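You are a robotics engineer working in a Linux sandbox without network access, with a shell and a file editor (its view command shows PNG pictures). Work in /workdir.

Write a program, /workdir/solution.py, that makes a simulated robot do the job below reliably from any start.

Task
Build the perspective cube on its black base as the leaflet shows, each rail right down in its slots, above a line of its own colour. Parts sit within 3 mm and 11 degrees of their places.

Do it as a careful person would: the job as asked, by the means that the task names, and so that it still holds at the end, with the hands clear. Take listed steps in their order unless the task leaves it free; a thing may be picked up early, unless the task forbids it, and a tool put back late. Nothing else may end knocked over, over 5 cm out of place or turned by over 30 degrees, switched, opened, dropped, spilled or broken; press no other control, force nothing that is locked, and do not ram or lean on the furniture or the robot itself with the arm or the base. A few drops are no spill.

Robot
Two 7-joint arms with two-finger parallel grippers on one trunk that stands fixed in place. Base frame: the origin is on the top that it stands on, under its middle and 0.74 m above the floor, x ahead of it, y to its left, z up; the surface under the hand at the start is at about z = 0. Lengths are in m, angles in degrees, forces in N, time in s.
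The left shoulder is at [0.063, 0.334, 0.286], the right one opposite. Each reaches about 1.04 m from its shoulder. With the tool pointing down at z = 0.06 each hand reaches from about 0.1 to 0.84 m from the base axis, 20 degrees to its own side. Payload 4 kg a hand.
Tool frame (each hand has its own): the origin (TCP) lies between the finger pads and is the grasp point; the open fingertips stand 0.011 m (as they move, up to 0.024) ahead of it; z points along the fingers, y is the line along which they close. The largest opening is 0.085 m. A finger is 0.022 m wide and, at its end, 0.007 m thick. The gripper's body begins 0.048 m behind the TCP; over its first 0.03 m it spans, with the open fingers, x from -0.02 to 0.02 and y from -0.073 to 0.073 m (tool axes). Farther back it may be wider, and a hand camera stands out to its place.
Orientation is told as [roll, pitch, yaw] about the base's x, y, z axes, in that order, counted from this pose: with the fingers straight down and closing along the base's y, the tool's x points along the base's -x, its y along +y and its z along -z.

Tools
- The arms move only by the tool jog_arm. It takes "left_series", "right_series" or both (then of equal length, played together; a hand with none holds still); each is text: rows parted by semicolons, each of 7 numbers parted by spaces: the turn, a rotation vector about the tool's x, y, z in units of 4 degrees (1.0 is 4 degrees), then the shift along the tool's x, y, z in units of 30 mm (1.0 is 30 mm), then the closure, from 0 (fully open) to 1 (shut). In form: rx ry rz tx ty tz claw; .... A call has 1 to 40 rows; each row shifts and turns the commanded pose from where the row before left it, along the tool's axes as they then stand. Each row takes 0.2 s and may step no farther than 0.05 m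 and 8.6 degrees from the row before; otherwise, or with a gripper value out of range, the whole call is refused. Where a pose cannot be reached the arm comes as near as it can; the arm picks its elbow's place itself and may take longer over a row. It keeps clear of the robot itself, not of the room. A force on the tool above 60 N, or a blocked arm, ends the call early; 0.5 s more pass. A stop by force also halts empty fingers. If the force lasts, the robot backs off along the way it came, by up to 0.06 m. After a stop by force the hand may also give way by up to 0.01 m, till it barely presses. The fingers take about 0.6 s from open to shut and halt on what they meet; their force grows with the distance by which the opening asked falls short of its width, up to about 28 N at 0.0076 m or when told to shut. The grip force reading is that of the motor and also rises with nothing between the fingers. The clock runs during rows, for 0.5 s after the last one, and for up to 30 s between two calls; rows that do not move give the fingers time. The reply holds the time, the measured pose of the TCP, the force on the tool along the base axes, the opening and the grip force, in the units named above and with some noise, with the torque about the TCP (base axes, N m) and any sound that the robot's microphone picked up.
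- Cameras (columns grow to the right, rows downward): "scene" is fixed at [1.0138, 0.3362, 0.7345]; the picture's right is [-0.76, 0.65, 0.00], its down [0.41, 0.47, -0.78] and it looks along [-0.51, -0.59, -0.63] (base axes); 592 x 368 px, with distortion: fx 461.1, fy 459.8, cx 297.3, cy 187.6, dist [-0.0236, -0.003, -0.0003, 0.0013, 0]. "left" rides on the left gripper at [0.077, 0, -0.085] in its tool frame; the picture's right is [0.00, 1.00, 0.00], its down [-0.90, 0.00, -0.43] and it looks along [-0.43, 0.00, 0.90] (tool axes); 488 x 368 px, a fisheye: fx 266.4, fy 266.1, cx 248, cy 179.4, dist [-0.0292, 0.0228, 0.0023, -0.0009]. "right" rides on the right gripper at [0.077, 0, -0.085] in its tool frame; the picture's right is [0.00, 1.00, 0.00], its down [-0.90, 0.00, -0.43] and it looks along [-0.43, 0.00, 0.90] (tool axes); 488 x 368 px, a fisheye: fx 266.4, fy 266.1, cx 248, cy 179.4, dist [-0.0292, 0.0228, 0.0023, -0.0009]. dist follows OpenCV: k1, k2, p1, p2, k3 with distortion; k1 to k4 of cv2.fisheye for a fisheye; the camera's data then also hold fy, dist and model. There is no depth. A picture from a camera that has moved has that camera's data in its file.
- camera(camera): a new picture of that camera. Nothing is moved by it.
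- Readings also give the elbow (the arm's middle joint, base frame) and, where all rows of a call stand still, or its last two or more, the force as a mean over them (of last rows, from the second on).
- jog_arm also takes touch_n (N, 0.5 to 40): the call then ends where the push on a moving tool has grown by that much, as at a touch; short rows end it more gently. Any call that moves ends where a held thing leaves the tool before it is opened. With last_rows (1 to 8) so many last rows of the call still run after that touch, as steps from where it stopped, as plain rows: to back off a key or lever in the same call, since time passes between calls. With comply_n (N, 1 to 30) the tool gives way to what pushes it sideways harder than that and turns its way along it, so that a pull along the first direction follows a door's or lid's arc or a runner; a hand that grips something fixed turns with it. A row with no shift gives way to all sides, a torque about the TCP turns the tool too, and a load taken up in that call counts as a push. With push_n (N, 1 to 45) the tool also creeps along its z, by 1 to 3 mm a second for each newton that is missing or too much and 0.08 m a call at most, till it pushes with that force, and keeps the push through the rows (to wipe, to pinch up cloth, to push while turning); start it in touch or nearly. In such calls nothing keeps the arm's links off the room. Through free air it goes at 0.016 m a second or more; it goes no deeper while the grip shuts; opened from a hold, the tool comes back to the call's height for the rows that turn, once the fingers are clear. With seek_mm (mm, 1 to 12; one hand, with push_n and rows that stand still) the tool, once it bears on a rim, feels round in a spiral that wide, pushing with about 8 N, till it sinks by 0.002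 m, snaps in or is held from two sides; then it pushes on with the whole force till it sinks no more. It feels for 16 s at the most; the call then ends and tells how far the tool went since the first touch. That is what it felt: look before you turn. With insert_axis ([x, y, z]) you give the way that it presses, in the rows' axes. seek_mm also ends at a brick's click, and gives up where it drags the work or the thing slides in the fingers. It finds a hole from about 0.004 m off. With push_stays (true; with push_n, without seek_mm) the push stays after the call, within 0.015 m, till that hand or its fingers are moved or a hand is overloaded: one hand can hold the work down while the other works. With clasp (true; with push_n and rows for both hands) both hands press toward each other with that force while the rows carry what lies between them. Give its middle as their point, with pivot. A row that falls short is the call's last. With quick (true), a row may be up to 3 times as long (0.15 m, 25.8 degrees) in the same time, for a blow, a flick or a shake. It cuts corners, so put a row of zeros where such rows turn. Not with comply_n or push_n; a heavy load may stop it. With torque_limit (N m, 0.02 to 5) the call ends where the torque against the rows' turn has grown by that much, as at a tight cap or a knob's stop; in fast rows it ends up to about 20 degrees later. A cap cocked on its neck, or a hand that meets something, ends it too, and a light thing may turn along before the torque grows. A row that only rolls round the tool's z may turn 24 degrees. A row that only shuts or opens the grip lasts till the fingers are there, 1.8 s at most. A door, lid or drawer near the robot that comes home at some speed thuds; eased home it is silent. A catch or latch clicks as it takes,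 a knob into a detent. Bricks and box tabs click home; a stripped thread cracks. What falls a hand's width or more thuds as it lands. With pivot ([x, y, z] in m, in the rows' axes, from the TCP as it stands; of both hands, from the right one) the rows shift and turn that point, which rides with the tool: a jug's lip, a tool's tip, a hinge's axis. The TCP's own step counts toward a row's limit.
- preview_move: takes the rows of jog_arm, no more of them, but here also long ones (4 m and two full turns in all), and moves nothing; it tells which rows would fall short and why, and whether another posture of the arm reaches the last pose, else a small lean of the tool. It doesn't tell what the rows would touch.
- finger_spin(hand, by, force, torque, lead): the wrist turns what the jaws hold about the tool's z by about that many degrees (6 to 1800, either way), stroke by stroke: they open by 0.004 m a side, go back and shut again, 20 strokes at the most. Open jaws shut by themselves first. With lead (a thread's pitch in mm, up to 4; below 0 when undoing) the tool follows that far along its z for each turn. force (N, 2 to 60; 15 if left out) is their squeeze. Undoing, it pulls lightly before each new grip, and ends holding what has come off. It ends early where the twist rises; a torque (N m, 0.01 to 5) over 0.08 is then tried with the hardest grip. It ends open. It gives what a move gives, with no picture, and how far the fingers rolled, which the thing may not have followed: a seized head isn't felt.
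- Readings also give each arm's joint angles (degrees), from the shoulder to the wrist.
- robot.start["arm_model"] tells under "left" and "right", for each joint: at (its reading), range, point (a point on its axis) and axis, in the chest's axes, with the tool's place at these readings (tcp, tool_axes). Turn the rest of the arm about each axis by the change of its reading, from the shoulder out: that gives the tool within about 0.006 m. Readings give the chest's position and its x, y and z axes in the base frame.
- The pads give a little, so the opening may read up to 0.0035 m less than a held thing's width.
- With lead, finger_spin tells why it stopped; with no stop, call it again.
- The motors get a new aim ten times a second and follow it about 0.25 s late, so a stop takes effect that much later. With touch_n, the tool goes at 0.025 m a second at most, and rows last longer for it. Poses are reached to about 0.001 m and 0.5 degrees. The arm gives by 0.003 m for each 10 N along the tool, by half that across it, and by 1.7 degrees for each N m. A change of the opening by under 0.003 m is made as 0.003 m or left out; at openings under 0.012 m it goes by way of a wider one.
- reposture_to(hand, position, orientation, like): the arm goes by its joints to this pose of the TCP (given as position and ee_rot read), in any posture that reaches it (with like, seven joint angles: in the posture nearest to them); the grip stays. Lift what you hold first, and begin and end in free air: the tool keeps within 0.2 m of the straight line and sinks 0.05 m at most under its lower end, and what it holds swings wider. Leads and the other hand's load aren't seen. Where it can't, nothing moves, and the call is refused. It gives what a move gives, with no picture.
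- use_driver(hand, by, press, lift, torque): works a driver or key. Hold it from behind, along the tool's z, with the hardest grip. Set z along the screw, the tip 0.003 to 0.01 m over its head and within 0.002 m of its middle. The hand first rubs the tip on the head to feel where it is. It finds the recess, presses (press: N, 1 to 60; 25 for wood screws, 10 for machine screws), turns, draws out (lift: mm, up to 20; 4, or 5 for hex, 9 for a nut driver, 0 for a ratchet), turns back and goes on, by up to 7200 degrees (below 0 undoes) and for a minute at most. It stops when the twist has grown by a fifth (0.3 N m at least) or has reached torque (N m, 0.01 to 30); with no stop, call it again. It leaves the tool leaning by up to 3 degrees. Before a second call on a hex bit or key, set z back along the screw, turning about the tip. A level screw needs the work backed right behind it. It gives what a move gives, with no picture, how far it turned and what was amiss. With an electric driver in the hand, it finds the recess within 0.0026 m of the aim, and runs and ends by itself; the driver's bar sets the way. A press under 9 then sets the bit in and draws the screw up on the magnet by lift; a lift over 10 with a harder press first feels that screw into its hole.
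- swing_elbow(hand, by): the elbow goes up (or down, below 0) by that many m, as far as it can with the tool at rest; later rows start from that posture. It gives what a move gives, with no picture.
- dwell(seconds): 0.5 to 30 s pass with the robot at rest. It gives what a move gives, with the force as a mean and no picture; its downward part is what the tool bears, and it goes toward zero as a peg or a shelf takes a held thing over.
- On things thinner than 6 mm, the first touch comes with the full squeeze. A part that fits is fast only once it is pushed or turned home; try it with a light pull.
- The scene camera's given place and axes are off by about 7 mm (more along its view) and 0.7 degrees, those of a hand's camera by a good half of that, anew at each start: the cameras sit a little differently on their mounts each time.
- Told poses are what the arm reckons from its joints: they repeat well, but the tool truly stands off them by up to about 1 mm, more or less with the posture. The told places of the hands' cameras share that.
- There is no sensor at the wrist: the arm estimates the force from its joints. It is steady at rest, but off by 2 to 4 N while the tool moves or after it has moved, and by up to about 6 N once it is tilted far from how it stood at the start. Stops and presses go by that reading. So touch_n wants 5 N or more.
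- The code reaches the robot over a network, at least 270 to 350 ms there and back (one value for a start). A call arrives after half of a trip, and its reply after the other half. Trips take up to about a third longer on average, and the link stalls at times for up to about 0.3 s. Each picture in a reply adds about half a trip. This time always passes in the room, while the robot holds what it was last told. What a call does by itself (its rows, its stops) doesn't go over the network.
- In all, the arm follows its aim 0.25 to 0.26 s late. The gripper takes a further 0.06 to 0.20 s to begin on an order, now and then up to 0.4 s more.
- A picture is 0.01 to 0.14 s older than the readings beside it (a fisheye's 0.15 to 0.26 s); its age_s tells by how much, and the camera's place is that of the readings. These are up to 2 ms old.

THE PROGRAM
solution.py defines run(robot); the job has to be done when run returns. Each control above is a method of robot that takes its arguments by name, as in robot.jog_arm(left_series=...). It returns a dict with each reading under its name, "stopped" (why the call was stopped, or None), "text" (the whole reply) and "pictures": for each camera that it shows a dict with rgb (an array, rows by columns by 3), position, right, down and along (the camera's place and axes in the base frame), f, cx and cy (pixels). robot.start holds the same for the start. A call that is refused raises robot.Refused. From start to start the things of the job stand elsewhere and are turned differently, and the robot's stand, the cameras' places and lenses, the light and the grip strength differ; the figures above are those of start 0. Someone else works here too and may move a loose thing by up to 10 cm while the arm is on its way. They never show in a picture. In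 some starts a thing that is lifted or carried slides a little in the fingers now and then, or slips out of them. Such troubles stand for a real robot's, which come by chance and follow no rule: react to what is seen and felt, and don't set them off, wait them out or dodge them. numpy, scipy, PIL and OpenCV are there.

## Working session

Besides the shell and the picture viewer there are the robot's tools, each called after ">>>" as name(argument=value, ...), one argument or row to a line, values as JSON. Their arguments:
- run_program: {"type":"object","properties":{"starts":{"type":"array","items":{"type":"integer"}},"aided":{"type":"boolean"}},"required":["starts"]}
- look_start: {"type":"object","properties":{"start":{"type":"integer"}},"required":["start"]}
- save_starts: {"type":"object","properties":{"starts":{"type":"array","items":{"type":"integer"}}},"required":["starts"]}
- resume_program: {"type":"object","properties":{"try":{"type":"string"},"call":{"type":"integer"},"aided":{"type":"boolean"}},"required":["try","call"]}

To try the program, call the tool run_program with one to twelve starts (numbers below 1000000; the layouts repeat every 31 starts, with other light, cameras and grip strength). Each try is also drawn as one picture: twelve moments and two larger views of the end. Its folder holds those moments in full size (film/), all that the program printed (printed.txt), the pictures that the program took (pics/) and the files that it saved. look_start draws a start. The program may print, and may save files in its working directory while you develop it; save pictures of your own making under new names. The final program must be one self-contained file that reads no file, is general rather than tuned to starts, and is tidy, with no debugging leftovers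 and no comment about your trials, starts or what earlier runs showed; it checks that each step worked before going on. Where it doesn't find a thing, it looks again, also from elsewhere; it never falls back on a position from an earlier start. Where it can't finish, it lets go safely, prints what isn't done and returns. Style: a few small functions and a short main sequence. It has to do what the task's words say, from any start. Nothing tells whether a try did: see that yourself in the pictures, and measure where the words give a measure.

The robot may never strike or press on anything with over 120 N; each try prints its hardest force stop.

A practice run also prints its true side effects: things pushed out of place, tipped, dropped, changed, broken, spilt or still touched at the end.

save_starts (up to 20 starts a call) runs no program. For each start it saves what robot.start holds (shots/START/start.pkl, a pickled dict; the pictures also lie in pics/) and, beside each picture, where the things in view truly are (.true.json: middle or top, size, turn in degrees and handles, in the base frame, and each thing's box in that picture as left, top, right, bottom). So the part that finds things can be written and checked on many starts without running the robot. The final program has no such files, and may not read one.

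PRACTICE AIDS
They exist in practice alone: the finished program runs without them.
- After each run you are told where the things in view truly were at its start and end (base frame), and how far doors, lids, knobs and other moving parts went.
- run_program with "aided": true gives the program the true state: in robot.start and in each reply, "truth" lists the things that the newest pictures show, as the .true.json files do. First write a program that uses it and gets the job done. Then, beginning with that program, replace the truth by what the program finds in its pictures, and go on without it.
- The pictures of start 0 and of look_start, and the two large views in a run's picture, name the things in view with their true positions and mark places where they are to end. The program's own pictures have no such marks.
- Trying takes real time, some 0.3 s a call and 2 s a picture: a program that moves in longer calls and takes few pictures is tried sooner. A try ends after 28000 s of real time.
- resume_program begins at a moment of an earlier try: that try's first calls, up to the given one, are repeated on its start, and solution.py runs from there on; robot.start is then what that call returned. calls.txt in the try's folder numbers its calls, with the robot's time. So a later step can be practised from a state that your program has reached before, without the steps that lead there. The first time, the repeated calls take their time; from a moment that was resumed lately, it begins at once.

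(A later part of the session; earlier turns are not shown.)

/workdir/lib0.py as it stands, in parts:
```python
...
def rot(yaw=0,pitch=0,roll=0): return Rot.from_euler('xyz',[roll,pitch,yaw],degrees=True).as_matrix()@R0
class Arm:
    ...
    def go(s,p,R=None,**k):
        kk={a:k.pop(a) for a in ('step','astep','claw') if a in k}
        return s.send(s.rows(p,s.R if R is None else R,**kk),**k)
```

View /workdir/v/a.png

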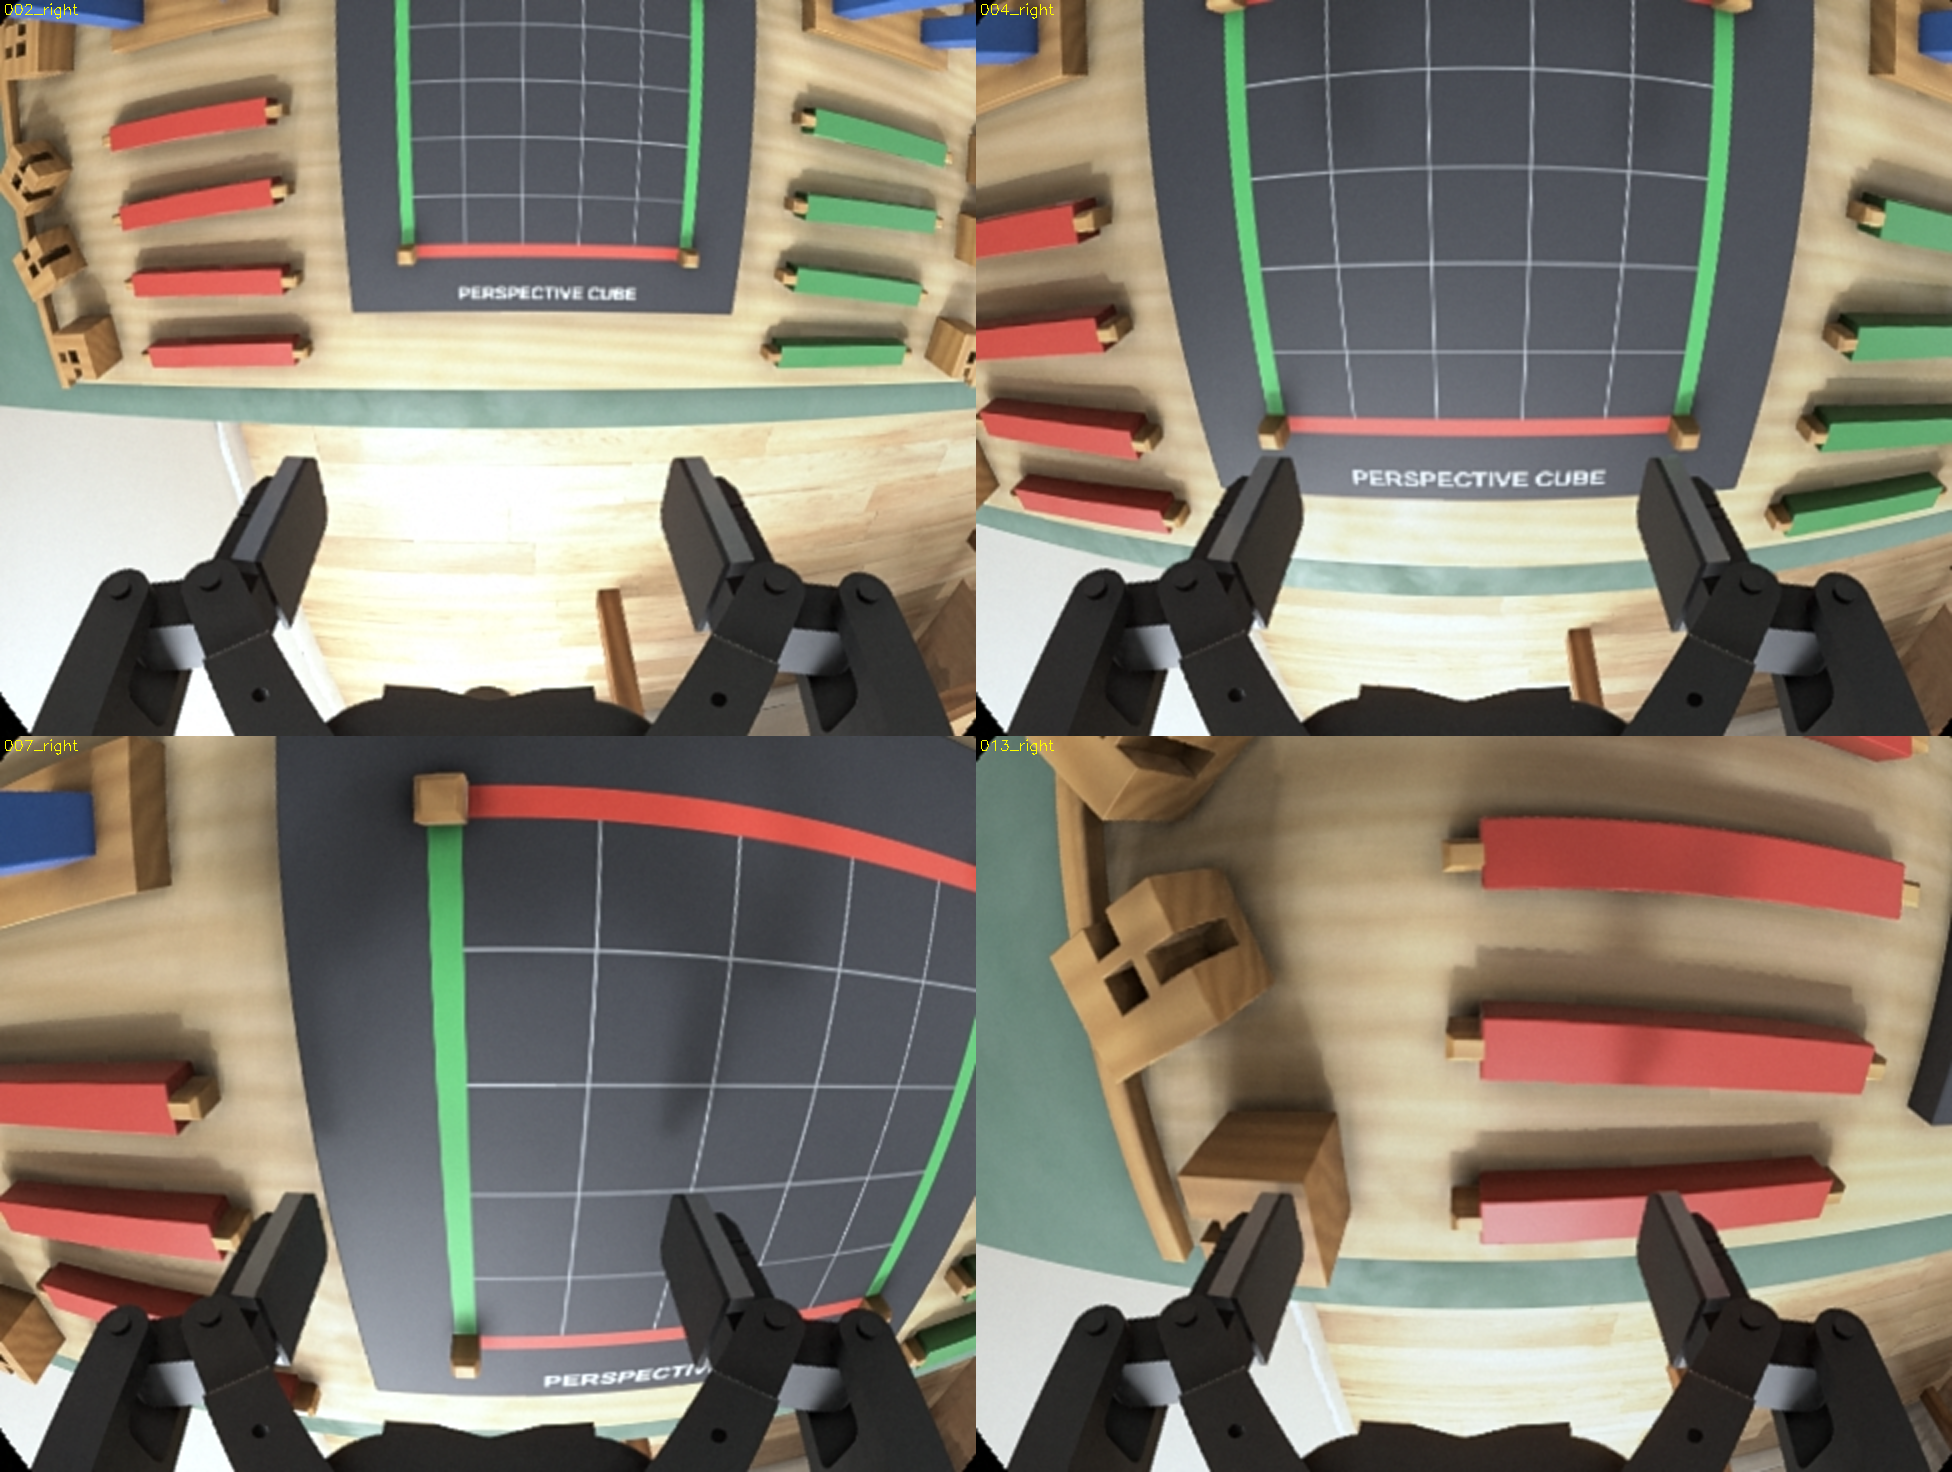

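View /workdir/v/b.png

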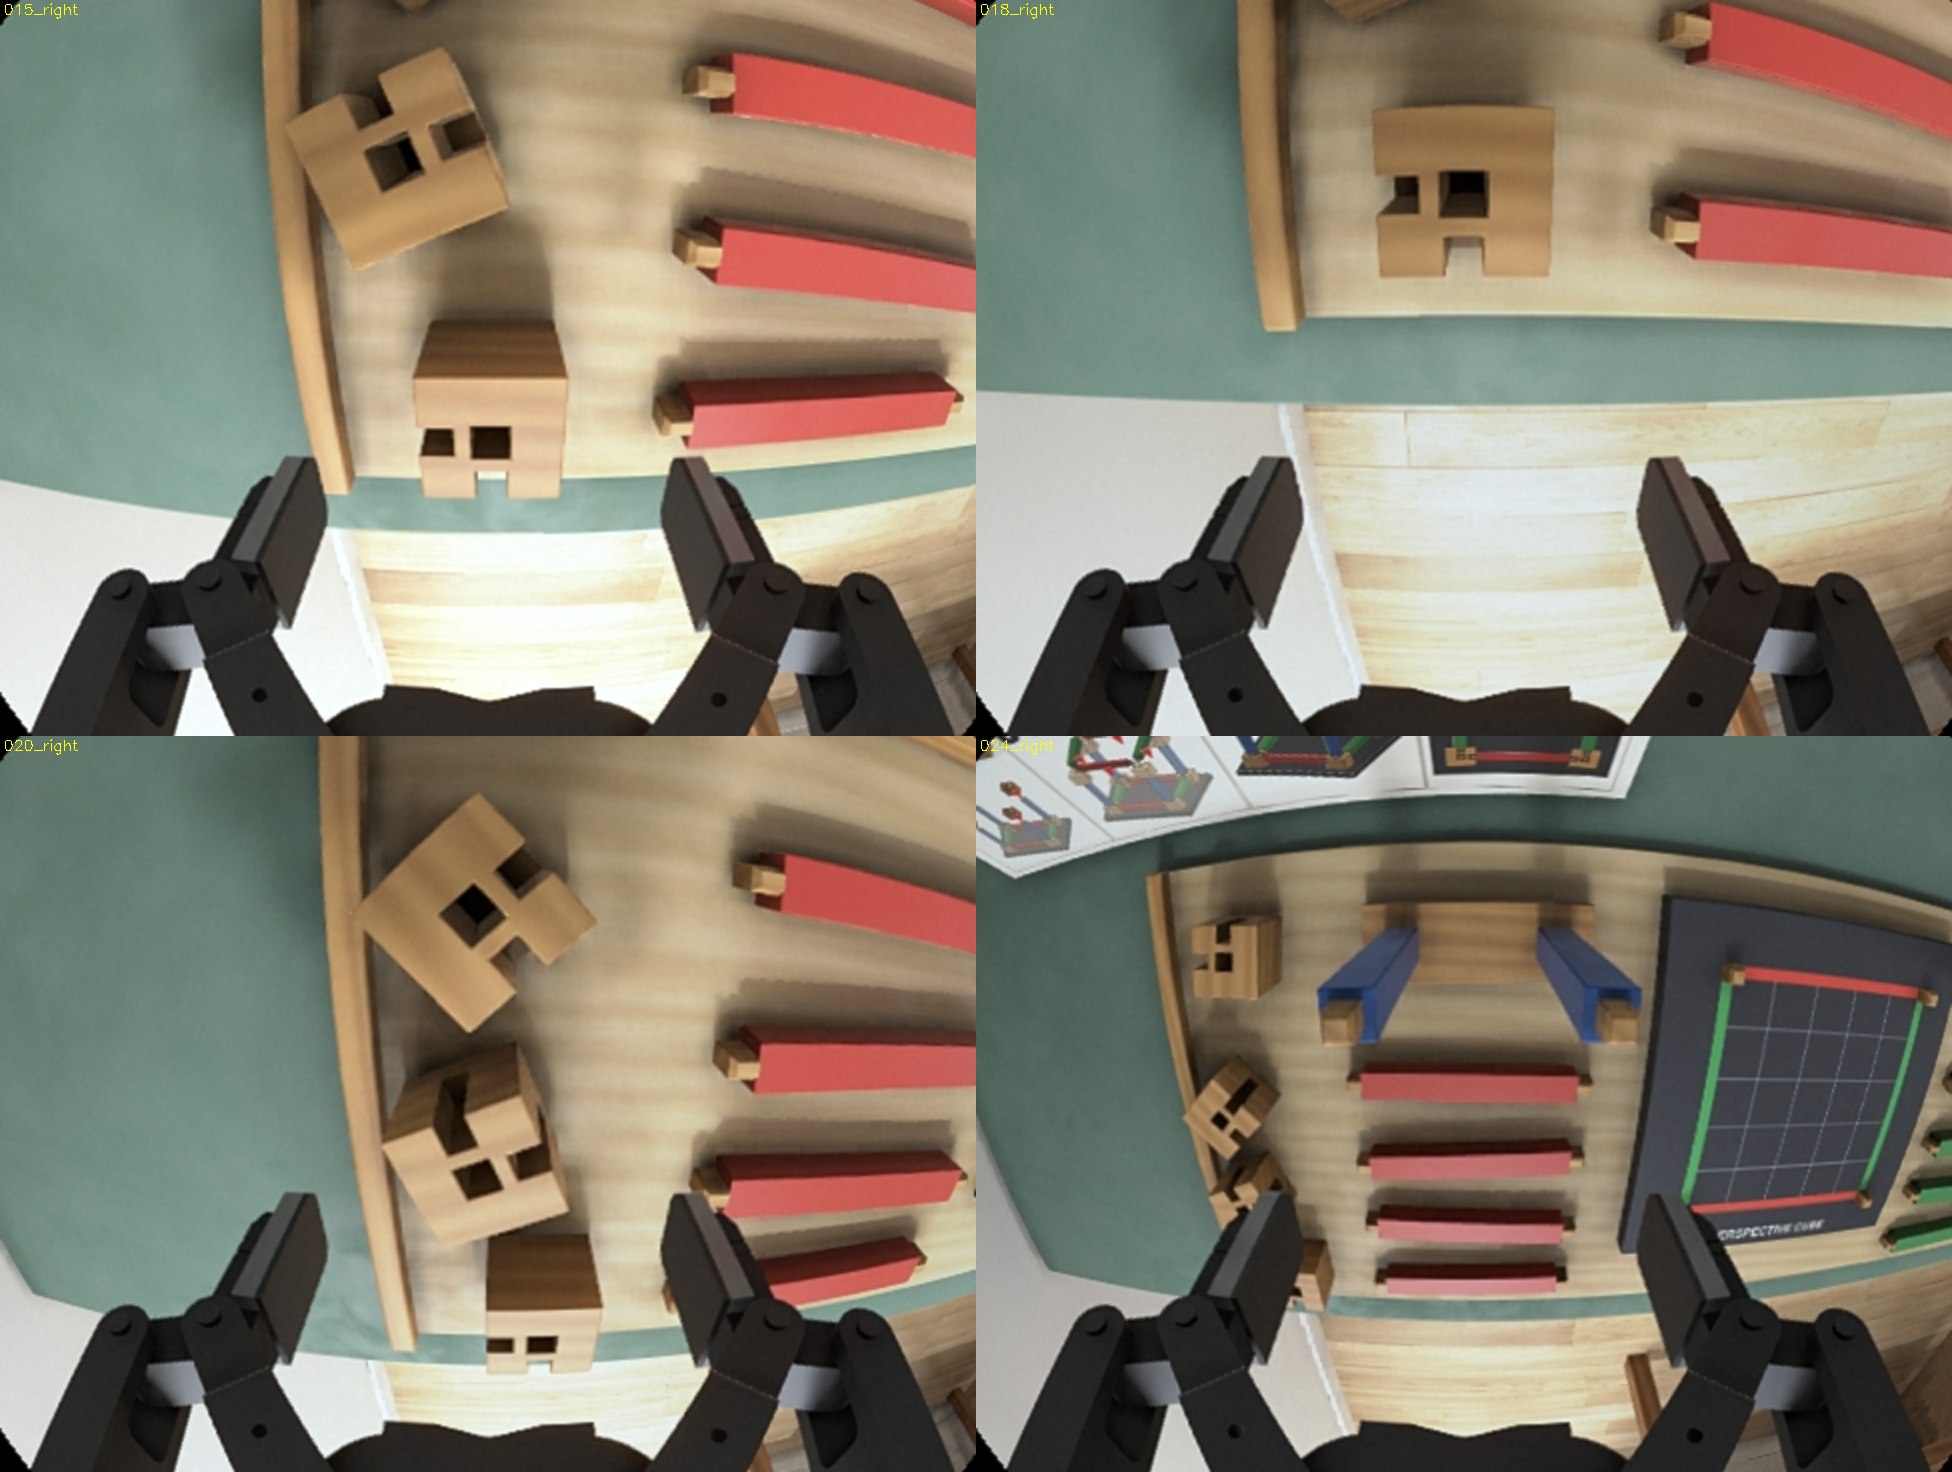

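```bash
cd /workdir; cat lib0.py > solution.py; cat >> solution.py <<'EOF'
def run(robot):
    a=Arm(robot,'right'); b=Arm(robot,'left'); log=[('start',robot.start)]
    def snap(n):
        r=robot.camera(camera='right'); r['reading']=a.last; log.append((n,r)); return r
    b.go([0.35,0.40,0.38],rot(30))
    a.go([0.45,-0.40,0.28],rot(90))
    C=np.array([0.43,-0.267,0.02])
    def look(t,dist,yaw,pitch=0,off=10,name='cal'):
        R=rot(yaw,pitch); ang=np.radians(25.5-off)
        d=R@np.array([-np.sin(ang),0,np.cos(ang)])
        p=np.array(t)-dist*d-R@np.array([0.0765,0,-0.085])
        a.go(p,R); snap(name)
    for yaw,pitch,dist in [(90,0,.3),(45,15,.3),(135,15,.3),(180,0,.3),(225,15,.3),(270,0,.3),(315,0,.3),(270,0,.2),(225,-15,.22),(180,15,.2),(135,-15,.22),(90,0,.2),(45,0,.2)]:
        look(C,dist,yaw,pitch)
    a.go([0.45,-0.3,0.15],rot(180))
    for d in [(0,0,0),(0.0005,0,0),(0.0005,0,0),(0.0005,0,0),(-0.0005,0,0),(-0.0005,0,0),(0,0.0005,0),(0,0.0005,0),(0,-0.0005,0),(0,0,-0.03),(0,0,0.03),(0,0,-0.03),(0,0,0),(0,0.05,0),(0,-0.05,0),(0.05,0,0),(-0.05,0,0)]:
        a.go(a.p+d)
    for yaw in (180.3,180.6,180.9,180.6,180.3,180): a.go(a.p,rot(yaw))
    for pit in (.3,.6,.9,.6,.3,0): a.go(a.p,rot(180,pit))
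    a.go([0.45,-0.3,0.28],rot(180))
    for y in (-0.6,-0.3,0.0,0.08):
        a.go([0.40,y,0.28],rot(180,12)); snap('survey')
    a.go([0.45,-0.3,0.28],rot(180))
    for yaw,pitch in [(180,0),(135,-20),(225,-20),(90,0),(270,0)]:
        look([0.30,-0.547,0.16],0.2,yaw,pitch,name='post')
    a.go([0.45,-0.5,0.28],rot(180))
    for yaw,pitch in [(180,0),(90,0),(270,0)]:
        look([0.49,-0.502,0.02],0.17,yaw,pitch,name='rail')
    for yaw,pitch in [(270,0),(180,0),(90,0),(90,-25),(180,-25)]:
        look([0.535,-0.632,0.04],0.15,yaw,pitch,name='block')
    a.go([0.45,-0.5,0.28],rot(180))
    for cl in (0.1,0.2,0.3,0.4,0.5,0.6,0.7,0.8,0.9,1,0):
        a.go(a.p,claw=cl); snap('claw')
    pickle.dump(log,open('log.pkl','wb'))
EOF
```

```text
(no output)
```

>>> run_program(
  starts=[0],
  aided=true,
)

```text
start 0: the program ran to its end; ended at 167 s after 118 calls; force stops 0; side effects: none; picture: runs/004_start0/film.png
truly, at the start (base frame, m): corner block middle [0.535, -0.632, 0.029], turned -90.0 degrees; corner block middle [0.461, -0.653, 0.029], turned 112.0 degrees; corner block middle [0.391, -0.653, 0.029], turned 42.0 degrees; corner block middle [0.295, -0.632, 0.029], turned 174.0 degrees; corner block middle [0.535, 0.098, 0.029], turned -2.0 degrees; corner block middle [0.438, 0.099, 0.029], turned 12.0 degrees; corner block middle [0.375, 0.098, 0.029], turned -175.0 degrees; corner block middle [0.253, 0.082, 0.029], turned -104.0 degrees; red rail middle [0.545, -0.502, 0.018], turned -89.0 degrees; red rail middle [0.49, -0.502, 0.018], turned -92.0 degrees; red rail middle [0.435, -0.502, 0.018], turned -88.0 degrees; red rail middle [0.38, -0.502, 0.018], turned -91.0 degrees; green rail middle [0.545, -0.032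, 0.018], turned -89.0 degrees; green rail middle [0.49, -0.032, 0.018], turned -92.0 degrees; green rail middle [0.435, -0.032, 0.018], turned -88.0 degrees; green rail middle [0.38, -0.032, 0.018], turned -91.0 degrees
truly, at the end (base frame, m): corner block middle [0.535, -0.632, 0.029], turned -90.0 degrees; corner block middle [0.461, -0.653, 0.029], turned 112.0 degrees; corner block middle [0.391, -0.653, 0.029], turned 42.0 degrees; corner block middle [0.295, -0.632, 0.029], turned 174.0 degrees; corner block middle [0.535, 0.098, 0.029], turned -2.0 degrees; corner block middle [0.438, 0.099, 0.029], turned 12.0 degrees; corner block middle [0.375, 0.098, 0.029], turned -175.0 degrees; corner block middle [0.253, 0.082, 0.029], turned -104.0 degrees; red rail middle [0.545, -0.502, 0.018], turned -89.0 degrees; red rail middle [0.49, -0.502, 0.018], turned -92.0 degrees; red rail middle [0.435, -0.502, 0.018], turned -88.0 degrees; red rail middle [0.38, -0.502, 0.018], turned -91.0 degrees; green rail middle [0.545, -0.032, 0.018], turned -89.0 degrees; green rail middle [0.49, -0.032, 0.018], turned -92.0 degrees; green rail middle [0.435, -0.032, 0.018], turned -88.0 degrees; green rail middle [0.38, -0.032, 0.018], turned -91.0 degrees
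378, 0.1003] [0.1, -3.9, -81.7] F [-1.1, -0.1, 1.1] w 0.0853 0.1 [13.8, 93.7, 120.8, 100.8, -88.4, 117.0, -175.4] None []
right t=142.2 real=1.7 cmd [ 0.5272 -0.632   0.1094] got [0.4982, -0.5292, 0.1029] [23.1, -23.5, -1.3] F [-0.3, -0.3, 1.6] w 0.0853 0.0 [-2.7, 62.7, 76.2, 105.9, -83.4, 98.4, -73.6] None []
right t=145.9 real=1.7 cmd [ 0.45 -0.5   0.28] got [0.5888, -0.6816, 0.202] [21.1, -3.1, 7.1] F [-0.6, 0.5, 0.1] w 0.0853 0.1 [-36.8, 69.4, 49.1, 12.9, -62.8, 116.6, -131.2] None []
right t=147.2 real=0.7 cmd [ 0.45 -0.5   0.28] got [0.5888, -0.6815, 0.2019] [21.1, -3.1, 7.1] F [-0.6, 0.5, 0.1] w 0.0772 0.0 [-36.8, 69.4, 49.2, 12.9, -62.8, 116.6, -131.2] None []
right t=149.2 real=0.9 cmd [ 0.45 -0.5   0.28] got [0.5888, -0.6815, 0.2019] [21.1, -3.1, 7.1] F [-0.6, 0.5, 0.2] w 0.068 0.0 [-36.8, 69.4, 49.2, 12.9, -62.8, 116.6, -131.2] None []
right t=151.1 real=0.8 cmd [ 0.45 -0.5   0.28] got [0.5888, -0.6815, 0.2019] [21.1, -3.1, 7.1] F [-0.6, 0.5, 0.2] w 0.06 0.1 [-36.8, 69.4, 49.2, 12.9, -62.8, 116.6, -131.2] None []
right t=152.9 real=0.9 cmd [ 0.45 -0.5   0.28] got [0.5888, -0.6815, 0.2019] [21.1, -3.1, 7.1] F [-0.6, 0.5, 0.2] w 0.0512 0.1 [-36.8, 69.4, 49.2, 12.9, -62.8, 116.6, -131.2] None []
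right t=154.7 real=0.7 cmd [ 0.45 -0.5   0.28] got [0.5888, -0.6815, 0.2019] [21.1, -3.1, 7.1] F [-0.5, 0.6, 0.2] w 0.042 0.0 [-36.8, 69.4, 49.2, 12.9, -62.8, 116.6, -131.2] None []
right t=156.7 real=0.9 cmd [ 0.45 -0.5   0.28] got [0.5888, -0.6815, 0.2019] [21.1, -3.1, 7.1] F [-0.6, 0.5, 0.2] w 0.034 0.0 [-36.8, 69.4, 49.2, 12.9, -62.8, 116.6, -131.2] None []
right t=158.6 real=0.8 cmd [ 0.45 -0.5   0.28] got [0.5888, -0.6815, 0.2019] [21.1, -3.1, 7.1] F [-0.6, 0.6, 0.3] w 0.0252 0.0 [-36.8, 69.4, 49.2, 12.9, -62.8, 116.6, -131.2] None []
right t=160.4 real=0.7 cmd [ 0.45 -0.5   0.28] got [0.5888, -0.6815, 0.2019] [21.1, -3.1, 7.1] F [-0.5, 0.6, 0.2] w 0.0172 0.1 [-36.8, 69.4, 49.2, 12.9, -62.8, 116.6, -131.2] None []
right t=162.4 real=0.9 cmd [ 0.45 -0.5   0.28] got [0.5888, -0.6815, 0.2019] [21.1, -3.1, 7.1] F [-0.5, 0.6, 0.2] w 0.0084 0.1 [-36.8, 69.4, 49.2, 12.9, -62.8, 116.6, -131.2] None []
right t=164.3 real=0.9 cmd [ 0.45 -0.5   0.28] got [0.5888, -0.6815, 0.2019] [21.1, -3.1, 7.1] F [-0.5, 0.5, 0.2] w 0.0 20.3 [-36.8, 69.4, 49.2, 12.9, -62.8, 116.6, -131.2] None []
right t=166.5 real=1.1 cmd [ 0.45 -0.5   0.28] got [0.5888, -0.6815, 0.2019] [21.1, -3.1, 7.1] F [-0.6, 0.5, 0.3] w 0.0848 0.0 [-36.8, 69.4, 49.2, 12.9, -62.8, 116.6, -131.1] None []
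```

```bash
cd /workdir; head -68 runs/004_start0/printed.txt | sed 's/real=[0-9.]* //; s/w 0.0853 0.[0-9]//; s/None \[\]//; s/right //' | cut -c1-200
```

```text
left t=2.7 cmd [0.35 0.4  0.38] got [0.3495, 0.4002, 0.3805] [-0.4, -0.2, 30.0] F [-1.0, -0.9, -0.4]  [-5.2, -2.6, 8.5, 95.5, 0.1, 86.8, 163.7] 
t=6.0 cmd [ 0.45 -0.4   0.28] got [0.4503, -0.3994, 0.2802] [0.0, 0.1, 90.1] F [0.5, -1.2, 1.5]  [-3.4, 13.6, 8.6, 96.0, -2.1, 70.5, -77.4] 
t=7.6 cmd [ 0.43   -0.2707  0.2241] got [0.43, -0.271, 0.2241] [0.0, 0.2, 89.9] F [-2.2, 1.4, 2.8]  [11.5, 14.3, 3.1, 106.3, -0.6, 59.4, -98.3] 
t=10.3 cmd [ 0.4648 -0.2322  0.2181] got [0.4645, -0.232, 0.2184] [-0.3, 15.0, 44.9] F [-1.3, -1.1, 0.3]  [26.8, 28.9, 12.8, 87.4, 1.6, 77.2, -150.4] 
t=14.2 cmd [ 0.3952 -0.2322  0.2181] got [0.3951, -0.232, 0.2183] [0.1, 15.1, 134.9] F [0.4, 0.3, 2.0]  [25.9, 8.9, -3.4, 117.0, 19.3, 51.7, -86.1] 
t=16.8 cmd [ 0.4337 -0.267   0.2241] got [0.4335, -0.2671, 0.2243] [0.0, -0.1, 179.9] F [-1.9, 2.2, 0.4]  [-10.0, 16.7, -24.7, 104.8, 8.0, 60.2, -17.8] 
t=19.6 cmd [ 0.3952 -0.3018  0.2181] got [0.3946, -0.3021, 0.218] [0.4, 15.2, -134.9] F [-0.9, 0.6, 1.4]  [-55.3, 7.9, -53.8, 122.2, -6.6, 42.6, 51.9] 
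t=22.2 cmd [ 0.43   -0.2633  0.2241] got [0.43, -0.2635, 0.2242] [0.0, 0.0, -90.1] F [-1.9, -0.9, 1.4]  [-29.9, 23.0, -54.1, 104.8, 20.8, 62.8, 58.2] 
t=24.8 cmd [ 0.4274 -0.2644  0.2241] got [0.4269, -0.2643, 0.224] [-0.1, -0.1, -45.0] F [-2.8, -0.5, -1.0]  [-36.9, 28.5, -67.3, 105.1, 28.8, 66.1, 94.8] 
t=27.5 cmd [ 0.43   -0.2901  0.1277] got [0.4291, -0.2904, 0.1273] [-0.3, 0.0, -90.3] F [-0.6, 1.3, 1.2]  [-26.8, 31.0, -45.7, 114.4, 30.0, 47.3, 53.7] 
t=30.1 cmd [ 0.4411 -0.2559  0.1473] got [0.4407, -0.256, 0.1467] [0.1, -15.3, -135.1] F [-4.1, -0.7, 0.0]  [-2.4, 34.5, -28.9, 98.1, 23.2, 67.7, 8.7] 
t=32.9 cmd [ 0.3799 -0.267   0.1181] got [0.3794, -0.267, 0.1178] [0.0, 15.2, 180.0] F [0.7, -0.4, 1.4]  [5.8, 14.2, -10.3, 138.1, 26.5, 14.7, -40.3] 
t=35.7 cmd [ 0.4411 -0.2781  0.1473] got [0.4405, -0.2783, 0.1475] [0.2, -15.0, 134.6] F [-3.1, 3.0, 0.4]  [-9.8, 29.6, -13.0, 102.5, -5.3, 59.0, -44.3] 
t=38.2 cmd [ 0.43   -0.2439  0.1277] got [0.4293, -0.2442, 0.1281] [-0.1, 0.1, 90.0] F [-0.1, -0.5, 1.8]  [15.6, 23.6, 3.6, 114.5, -2.0, 41.9, -100.9] 
t=40.8 cmd [ 0.4463 -0.2507  0.1277] got [0.4458, -0.25, 0.1275] [-0.2, -0.1, 44.7] F [0.7, -0.1, 0.1]  [22.5, 25.3, 14.7, 112.3, -9.0, 43.3, -137.9] 
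t=45.7 cmd [ 0.45 -0.3   0.15] got [0.4494, -0.3003, 0.1499] [0.0, -0.1, -179.9] F [-0.9, 1.3, 0.1]  [-10.4, 24.2, -19.7, 110.0, 10.8, 47.7, -14.9] 
t=46.7 cmd [ 0.45 -0.3   0.15] got [0.4495, -0.3004, 0.1502] [0.0, -0.1, 179.9] F [-1.0, 1.5, 0.0]  [-10.4, 24.1, -19.6, 110.0, 10.8, 47.7, -15.0] 
t=47.8 cmd [ 0.4505 -0.3     0.15  ] got [0.4495, -0.3004, 0.1501] [0.0, -0.1, 179.9] F [-1.0, 1.5, 0.0]  [-10.4, 24.1, -19.6, 110.0, 10.8, 47.7, -15.0] 
t=48.9 cmd [ 0.451 -0.3    0.15 ] got [0.4499, -0.2996, 0.15] [0.1, -0.1, 179.9] F [-0.9, 1.3, -0.3]  [-10.3, 24.2, -19.6, 109.9, 10.8, 47.8, -15.2] 
t=50.0 cmd [ 0.4515 -0.3     0.15  ] got [0.4511, -0.3003, 0.15] [0.0, -0.1, 179.9] F [-1.4, 1.2, 0.1]  [-10.4, 24.3, -19.6, 109.7, 10.8, 47.8, -15.0] 
t=51.1 cmd [ 0.451 -0.3    0.15 ] got [0.4511, -0.3002, 0.15] [0.0, -0.1, 179.9] F [-1.4, 1.2, 0.0]  [-10.4, 24.3, -19.6, 109.7, 10.8, 47.8, -15.0] 
t=52.2 cmd [ 0.4505 -0.3     0.15  ] got [0.4498, -0.3001, 0.1501] [0.0, 0.0, 179.9] F [-1.1, 1.1, 0.2]  [-10.4, 24.2, -19.6, 109.9, 10.8, 47.7, -15.0] 
t=53.3 cmd [ 0.4505 -0.2995  0.15  ] got [0.4498, -0.3001, 0.1498] [0.0, -0.1, 179.9] F [-1.3, 1.2, 0.0]  [-10.4, 24.2, -19.6, 109.9, 10.8, 47.7, -15.0] 
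t=54.4 cmd [ 0.4505 -0.299   0.15  ] got [0.4499, -0.2988, 0.1498] [0.1, -0.1, 179.9] F [-1.4, 0.9, -0.4]  [-10.1, 24.2, -19.6, 109.9, 10.8, 47.7, -15.3] 
t=55.4 cmd [ 0.4505 -0.2995  0.15  ] got [0.4499, -0.2988, 0.1498] [0.0, -0.1, 179.9] F [-1.3, 0.8, -0.4]  [-10.2, 24.2, -19.6, 109.9, 10.8, 47.7, -15.3] 
t=56.5 cmd [ 0.4505 -0.2995  0.12  ] got [0.4492, -0.2995, 0.1192] [0.0, -0.2, 179.9] F [-0.8, 2.5, -0.1]  [-9.1, 27.4, -18.3, 112.2, 12.4, 42.5, -16.6] 
t=57.7 cmd [ 0.4505 -0.2995  0.15  ] got [0.4497, -0.2995, 0.1499] [0.0, 0.0, 179.9] F [-1.7, 1.6, 0.6]  [-10.1, 24.1, -19.3, 110.0, 10.6, 47.5, -15.0] 
t=58.8 cmd [ 0.4505 -0.2995  0.12  ] got [0.4499, -0.2996, 0.1197] [0.0, -0.2, 179.9] F [-2.3, 1.1, 2.2]  [-8.9, 27.3, -18.0, 112.1, 12.2, 42.5, -16.3] 
t=59.9 cmd [ 0.4505 -0.2995  0.12  ] got [0.4498, -0.2998, 0.1201] [0.0, -0.1, 179.9] F [-2.3, 1.2, 2.2]  [-9.0, 27.2, -18.0, 112.2, 12.2, 42.4, -16.4] 
t=61.2 cmd [ 0.4505 -0.2495  0.12  ] got [0.4491, -0.2494, 0.1194] [0.2, -0.1, 179.9] F [-1.9, -0.2, 0.7]  [-2.3, 28.2, -19.2, 111.0, 13.3, 43.1, -24.6] 
t=62.4 cmd [ 0.4505 -0.2995  0.12  ] got [0.4503, -0.3002, 0.1199] [-0.1, 0.0, 179.9] F [-2.0, 4.0, -0.8]  [-9.9, 27.4, -19.1, 112.2, 12.7, 42.5, -16.8] 
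t=63.7 cmd [ 0.5005 -0.2995  0.12  ] got [0.4994, -0.3, 0.1195] [0.0, -0.2, 179.9] F [-2.0, 1.3, -0.1]  [-8.6, 32.4, -18.1, 102.6, 13.1, 47.3, -15.9] 
t=65.0 cmd [ 0.4505 -0.2995  0.12  ] got [0.4495, -0.3001, 0.1196] [0.1, 0.1, 179.8] F [-0.9, 1.7, 0.3]  [-9.3, 27.2, -18.4, 112.4, 12.5, 42.2, -16.7] 
t=66.0 cmd [ 0.4505 -0.2995  0.12  ] got [0.4501, -0.3, 0.1195] [0.0, -0.1, 179.9] F [-1.0, 1.5, -0.1]  [-9.3, 27.4, -18.5, 112.2, 12.5, 42.4, -16.6] 
t=67.1 cmd [ 0.4505 -0.2995  0.12  ] got [0.45, -0.3001, 0.1195] [0.0, -0.1, -179.6] F [-1.2, 1.3, -0.3]  [-9.4, 27.4, -18.6, 112.2, 12.6, 42.5, -16.2] 
t=68.1 cmd [ 0.4505 -0.2995  0.12  ] got [0.4501, -0.3001, 0.1195] [0.0, -0.1, -179.1] F [-1.3, 1.4, 0.0]  [-9.5, 27.4, -18.7, 112.2, 12.7, 42.5, -15.8] 
t=69.3 cmd [ 0.4505 -0.2995  0.12  ] got [0.45, -0.3, 0.1193] [0.0, -0.1, -179.6] F [-1.1, 1.3, -0.5]  [-9.4, 27.4, -18.6, 112.2, 12.6, 42.4, -16.2] 
t=70.4 cmd [ 0.4505 -0.2995  0.12  ] got [0.45, -0.3, 0.1193] [0.0, -0.1, -179.6] F [-1.1, 1.3, -0.6]  [-9.4, 27.4, -18.6, 112.2, 12.6, 42.4, -16.2] 
t=71.4 cmd [ 0.4505 -0.2995  0.12  ] got [0.45, -0.3, 0.1193] [0.0, -0.1, 179.9] F [-0.9, 1.4, -0.3]  [-9.3, 27.4, -18.4, 112.2, 12.5, 42.4, -16.6] 
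t=72.5 cmd [ 0.4505 -0.2995  0.12  ] got [0.45, -0.3, 0.1193] [0.0, -0.1, 179.9] F [-0.8, 1.4, -0.3]  [-9.3, 27.4, -18.4, 112.2, 12.5, 42.4, -16.6] 
t=73.5 cmd [ 0.4505 -0.2995  0.12  ] got [0.4498, -0.3001, 0.1192] [0.0, 0.6, 179.9] F [-1.3, 0.3, -0.6]  [-9.3, 27.0, -18.4, 112.9, 12.6, 41.3, -16.8] 
t=74.6 cmd [ 0.4505 -0.2995  0.12  ] got [0.4499, -0.3001, 0.1193] [0.0, 0.6, 179.9] F [-1.2, 0.4, -0.7]  [-9.3, 27.0, -18.4, 112.9, 12.6, 41.4, -16.8] 
t=75.7 cmd [ 0.4505 -0.2995  0.12  ] got [0.4499, -0.3001, 0.1193] [0.0, 0.6, 179.9] F [-1.3, 0.4, -0.7]  [-9.3, 27.0, -18.4, 112.9, 12.6, 41.4, -16.8] 
t=76.7 cmd [ 0.4505 -0.2995  0.12  ] got [0.4499, -0.3, 0.1193] [0.0, 0.6, 179.9] F [-1.3, 0.3, -0.6]  [-9.3, 27.0, -18.4, 112.9, 12.6, 41.4, -16.8] 
t=77.8 cmd [ 0.4505 -0.2995  0.12  ] got [0.4501, -0.3, 0.1194] [0.0, -0.1, 179.9] F [-1.2, -0.2, -0.5]  [-9.3, 27.4, -18.4, 112.2, 12.5, 42.4, -16.6] 
t=79.6 cmd [ 0.45 -0.3   0.28] got [0.4494, -0.3002, 0.2804] [0.0, 0.0, 179.9] F [-1.5, -0.3, -1.4]  [-12.2, 14.3, -20.9, 96.2, 5.4, 70.5, -10.0] 
t=82.7 cmd [ 0.4  -0.6   0.28] got [0.4, -0.5991, 0.2802] [0.0, 11.7, -179.9] F [0.2, -0.5, 0.8]  [-50.9, 13.1, -8.1, 98.0, -7.0, 60.6, 46.1] 
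t=86.3 cmd [ 0.4  -0.3   0.28] got [0.3997, -0.3002, 0.2796] [0.1, 12.0, -179.9] F [-1.7, 1.1, 1.7]  [-22.9, -1.0, -28.2, 114.1, 0.9, 54.8, -5.7] 
t=89.1 cmd [0.4  0.   0.28] got [0.4002, 0.001, 0.2789] [0.3, 12.0, -179.9] F [-1.0, 1.2, 0.8]  [21.4, 24.2, -42.2, 89.2, 28.6, 68.9, -69.8] 
t=90.9 cmd [0.4  0.08 0.28] got [0.4005, 0.0804, 0.2791] [0.3, 12.0, -179.9] F [1.4, -2.0, 1.0]  [32.6, 32.7, -40.9, 76.4, 33.1, 75.5, -75.7] 
t=94.2 cmd [ 0.45 -0.3   0.28] got [0.4499, -0.3001, 0.2799] [0.2, 0.1, -179.9] F [-2.4, 1.7, 0.3]  [-28.7, 18.0, -43.8, 95.6, 13.3, 71.7, -17.9] 
t=97.2 cmd [ 0.2769 -0.547   0.2677] got [0.2765, -0.5453, 0.2684] [0.4, 0.1, -179.9] F [-1.8, -0.7, 0.5]  [-68.0, 3.2, -24.2, 111.1, 1.7, 65.6, 43.2] 
t=100.7 cmd [ 0.3107 -0.5577  0.2691] got [0.3103, -0.5572, 0.2698] [0.1, -19.8, 135.1] F [-1.5, -0.6, 0.8]  [-57.5, 22.7, -20.9, 90.3, 5.3, 88.1, -9.3] 
t=104.5 cmd [ 0.3107 -0.5363  0.2691] got [0.3099, -0.5353, 0.2692] [-0.1, -20.2, -135.0] F [-1.9, 0.7, -0.4]  [-55.0, 13.2, -40.0, 106.1, 26.7, 76.2, 50.7] 
t=109.4 cmd [ 0.3    -0.5239  0.2677] got [0.2991, -0.5232, 0.2678] [0.2, 0.1, 90.0] F [-0.5, 1.0, 2.4]  [-55.5, 3.5, -17.4, 110.9, 1.4, 65.9, -52.5] 
t=115.3 cmd [ 0.3    -0.5701  0.2677] got [0.2994, -0.5697, 0.267] [0.1, -0.2, -89.7] F [-1.7, 0.3, 0.9]  [-74.9, 9.2, -34.1, 106.1, 5.7, 66.3, 129.1] 
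t=119.2 cmd [ 0.45 -0.5   0.28] got [0.4497, -0.4986, 0.2791] [0.1, -0.3, -180.0] F [-1.4, -0.1, 0.0]  [-39.3, 19.2, -21.9, 90.1, 7.6, 72.4, 16.2] 
t=121.4 cmd [ 0.4589 -0.502   0.0988] got [0.4582, -0.5017, 0.0978] [0.1, -0.2, -179.7] F [-1.5, 0.0, 2.2]  [-36.1, 34.0, -18.5, 105.4, 15.3, 43.2, 9.5] 
t=125.2 cmd [ 0.49   -0.4709  0.0988] got [0.489, -0.4703, 0.0985] [-0.1, 0.1, 89.9] F [-1.6, -0.4, 2.0]  [-13.8, 33.7, 6.5, 102.9, -5.1, 43.5, -67.2] 
t=132.0 cmd [ 0.49   -0.5331  0.0988] got [0.4889, -0.5294, 0.098] [0.1, -0.1, -82.3] F [-1.2, 0.2, 0.5]  [13.3, 91.6, 117.6, 99.8, -86.8, 117.4, -175.4] 
t=133.6 cmd [ 0.535  -0.6684  0.0995] got [0.493, -0.5419, 0.0979] [0.1, 0.0, -81.8] F [-1.8, 0.0, 0.8]  [11.4, 91.7, 117.6, 97.9, -87.9, 117.6, -175.3] 
t=135.2 cmd [ 0.4986 -0.632   0.0995] got [0.4929, -0.5418, 0.098] [0.1, -0.1, -81.8] F [-1.8, 0.1, 0.8]  [11.5, 91.7, 117.6, 97.9, -87.9, 117.6, -175.3] 
t=136.8 cmd [ 0.535  -0.5956  0.0995] got [0.4929, -0.5418, 0.098] [0.1, -0.1, -81.8] F [-1.8, 0.1, 0.8]  [11.5, 91.7, 117.6, 97.9, -87.9, 117.6, -175.3] 
t=138.4 cmd [ 0.535  -0.6242  0.1094] got [0.4916, -0.5378, 0.1003] [0.1, -3.9, -81.7] F [-1.1, -0.1, 1.1]  [13.8, 93.7, 120.8, 100.8, -88.4, 117.0, -175.4] 
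t=142.2 cmd [ 0.5272 -0.632   0.1094] got [0.4982, -0.5292, 0.1029] [23.1, -23.5, -1.3] F [-0.3, -0.3, 1.6]  [-2.7, 62.7, 76.2, 105.9, -83.4, 98.4, -73.6] 
t=145.9 cmd [ 0.45 -0.5   0.28] got [0.5888, -0.6816, 0.202] [21.1, -3.1, 7.1] F [-0.6, 0.5, 0.1]  [-36.8, 69.4, 49.1, 12.9, -62.8, 116.6, -131.2] 
t=147.2 cmd [ 0.45 -0.5   0.28] got [0.5888, -0.6815, 0.2019] [21.1, -3.1, 7.1] F [-0.6, 0.5, 0.1] w 0.0772 0.0 [-36.8, 69.4, 49.2, 12.9, -62.8, 116.6, -131.2] 
t=149.2 cmd [ 0.45 -0.5   0.28] got [0.5888, -0.6815, 0.2019] [21.1, -3.1, 7.1] F [-0.6, 0.5, 0.2] w 0.068 0.0 [-36.8, 69.4, 49.2, 12.9, -62.8, 116.6, -131.2] 
```

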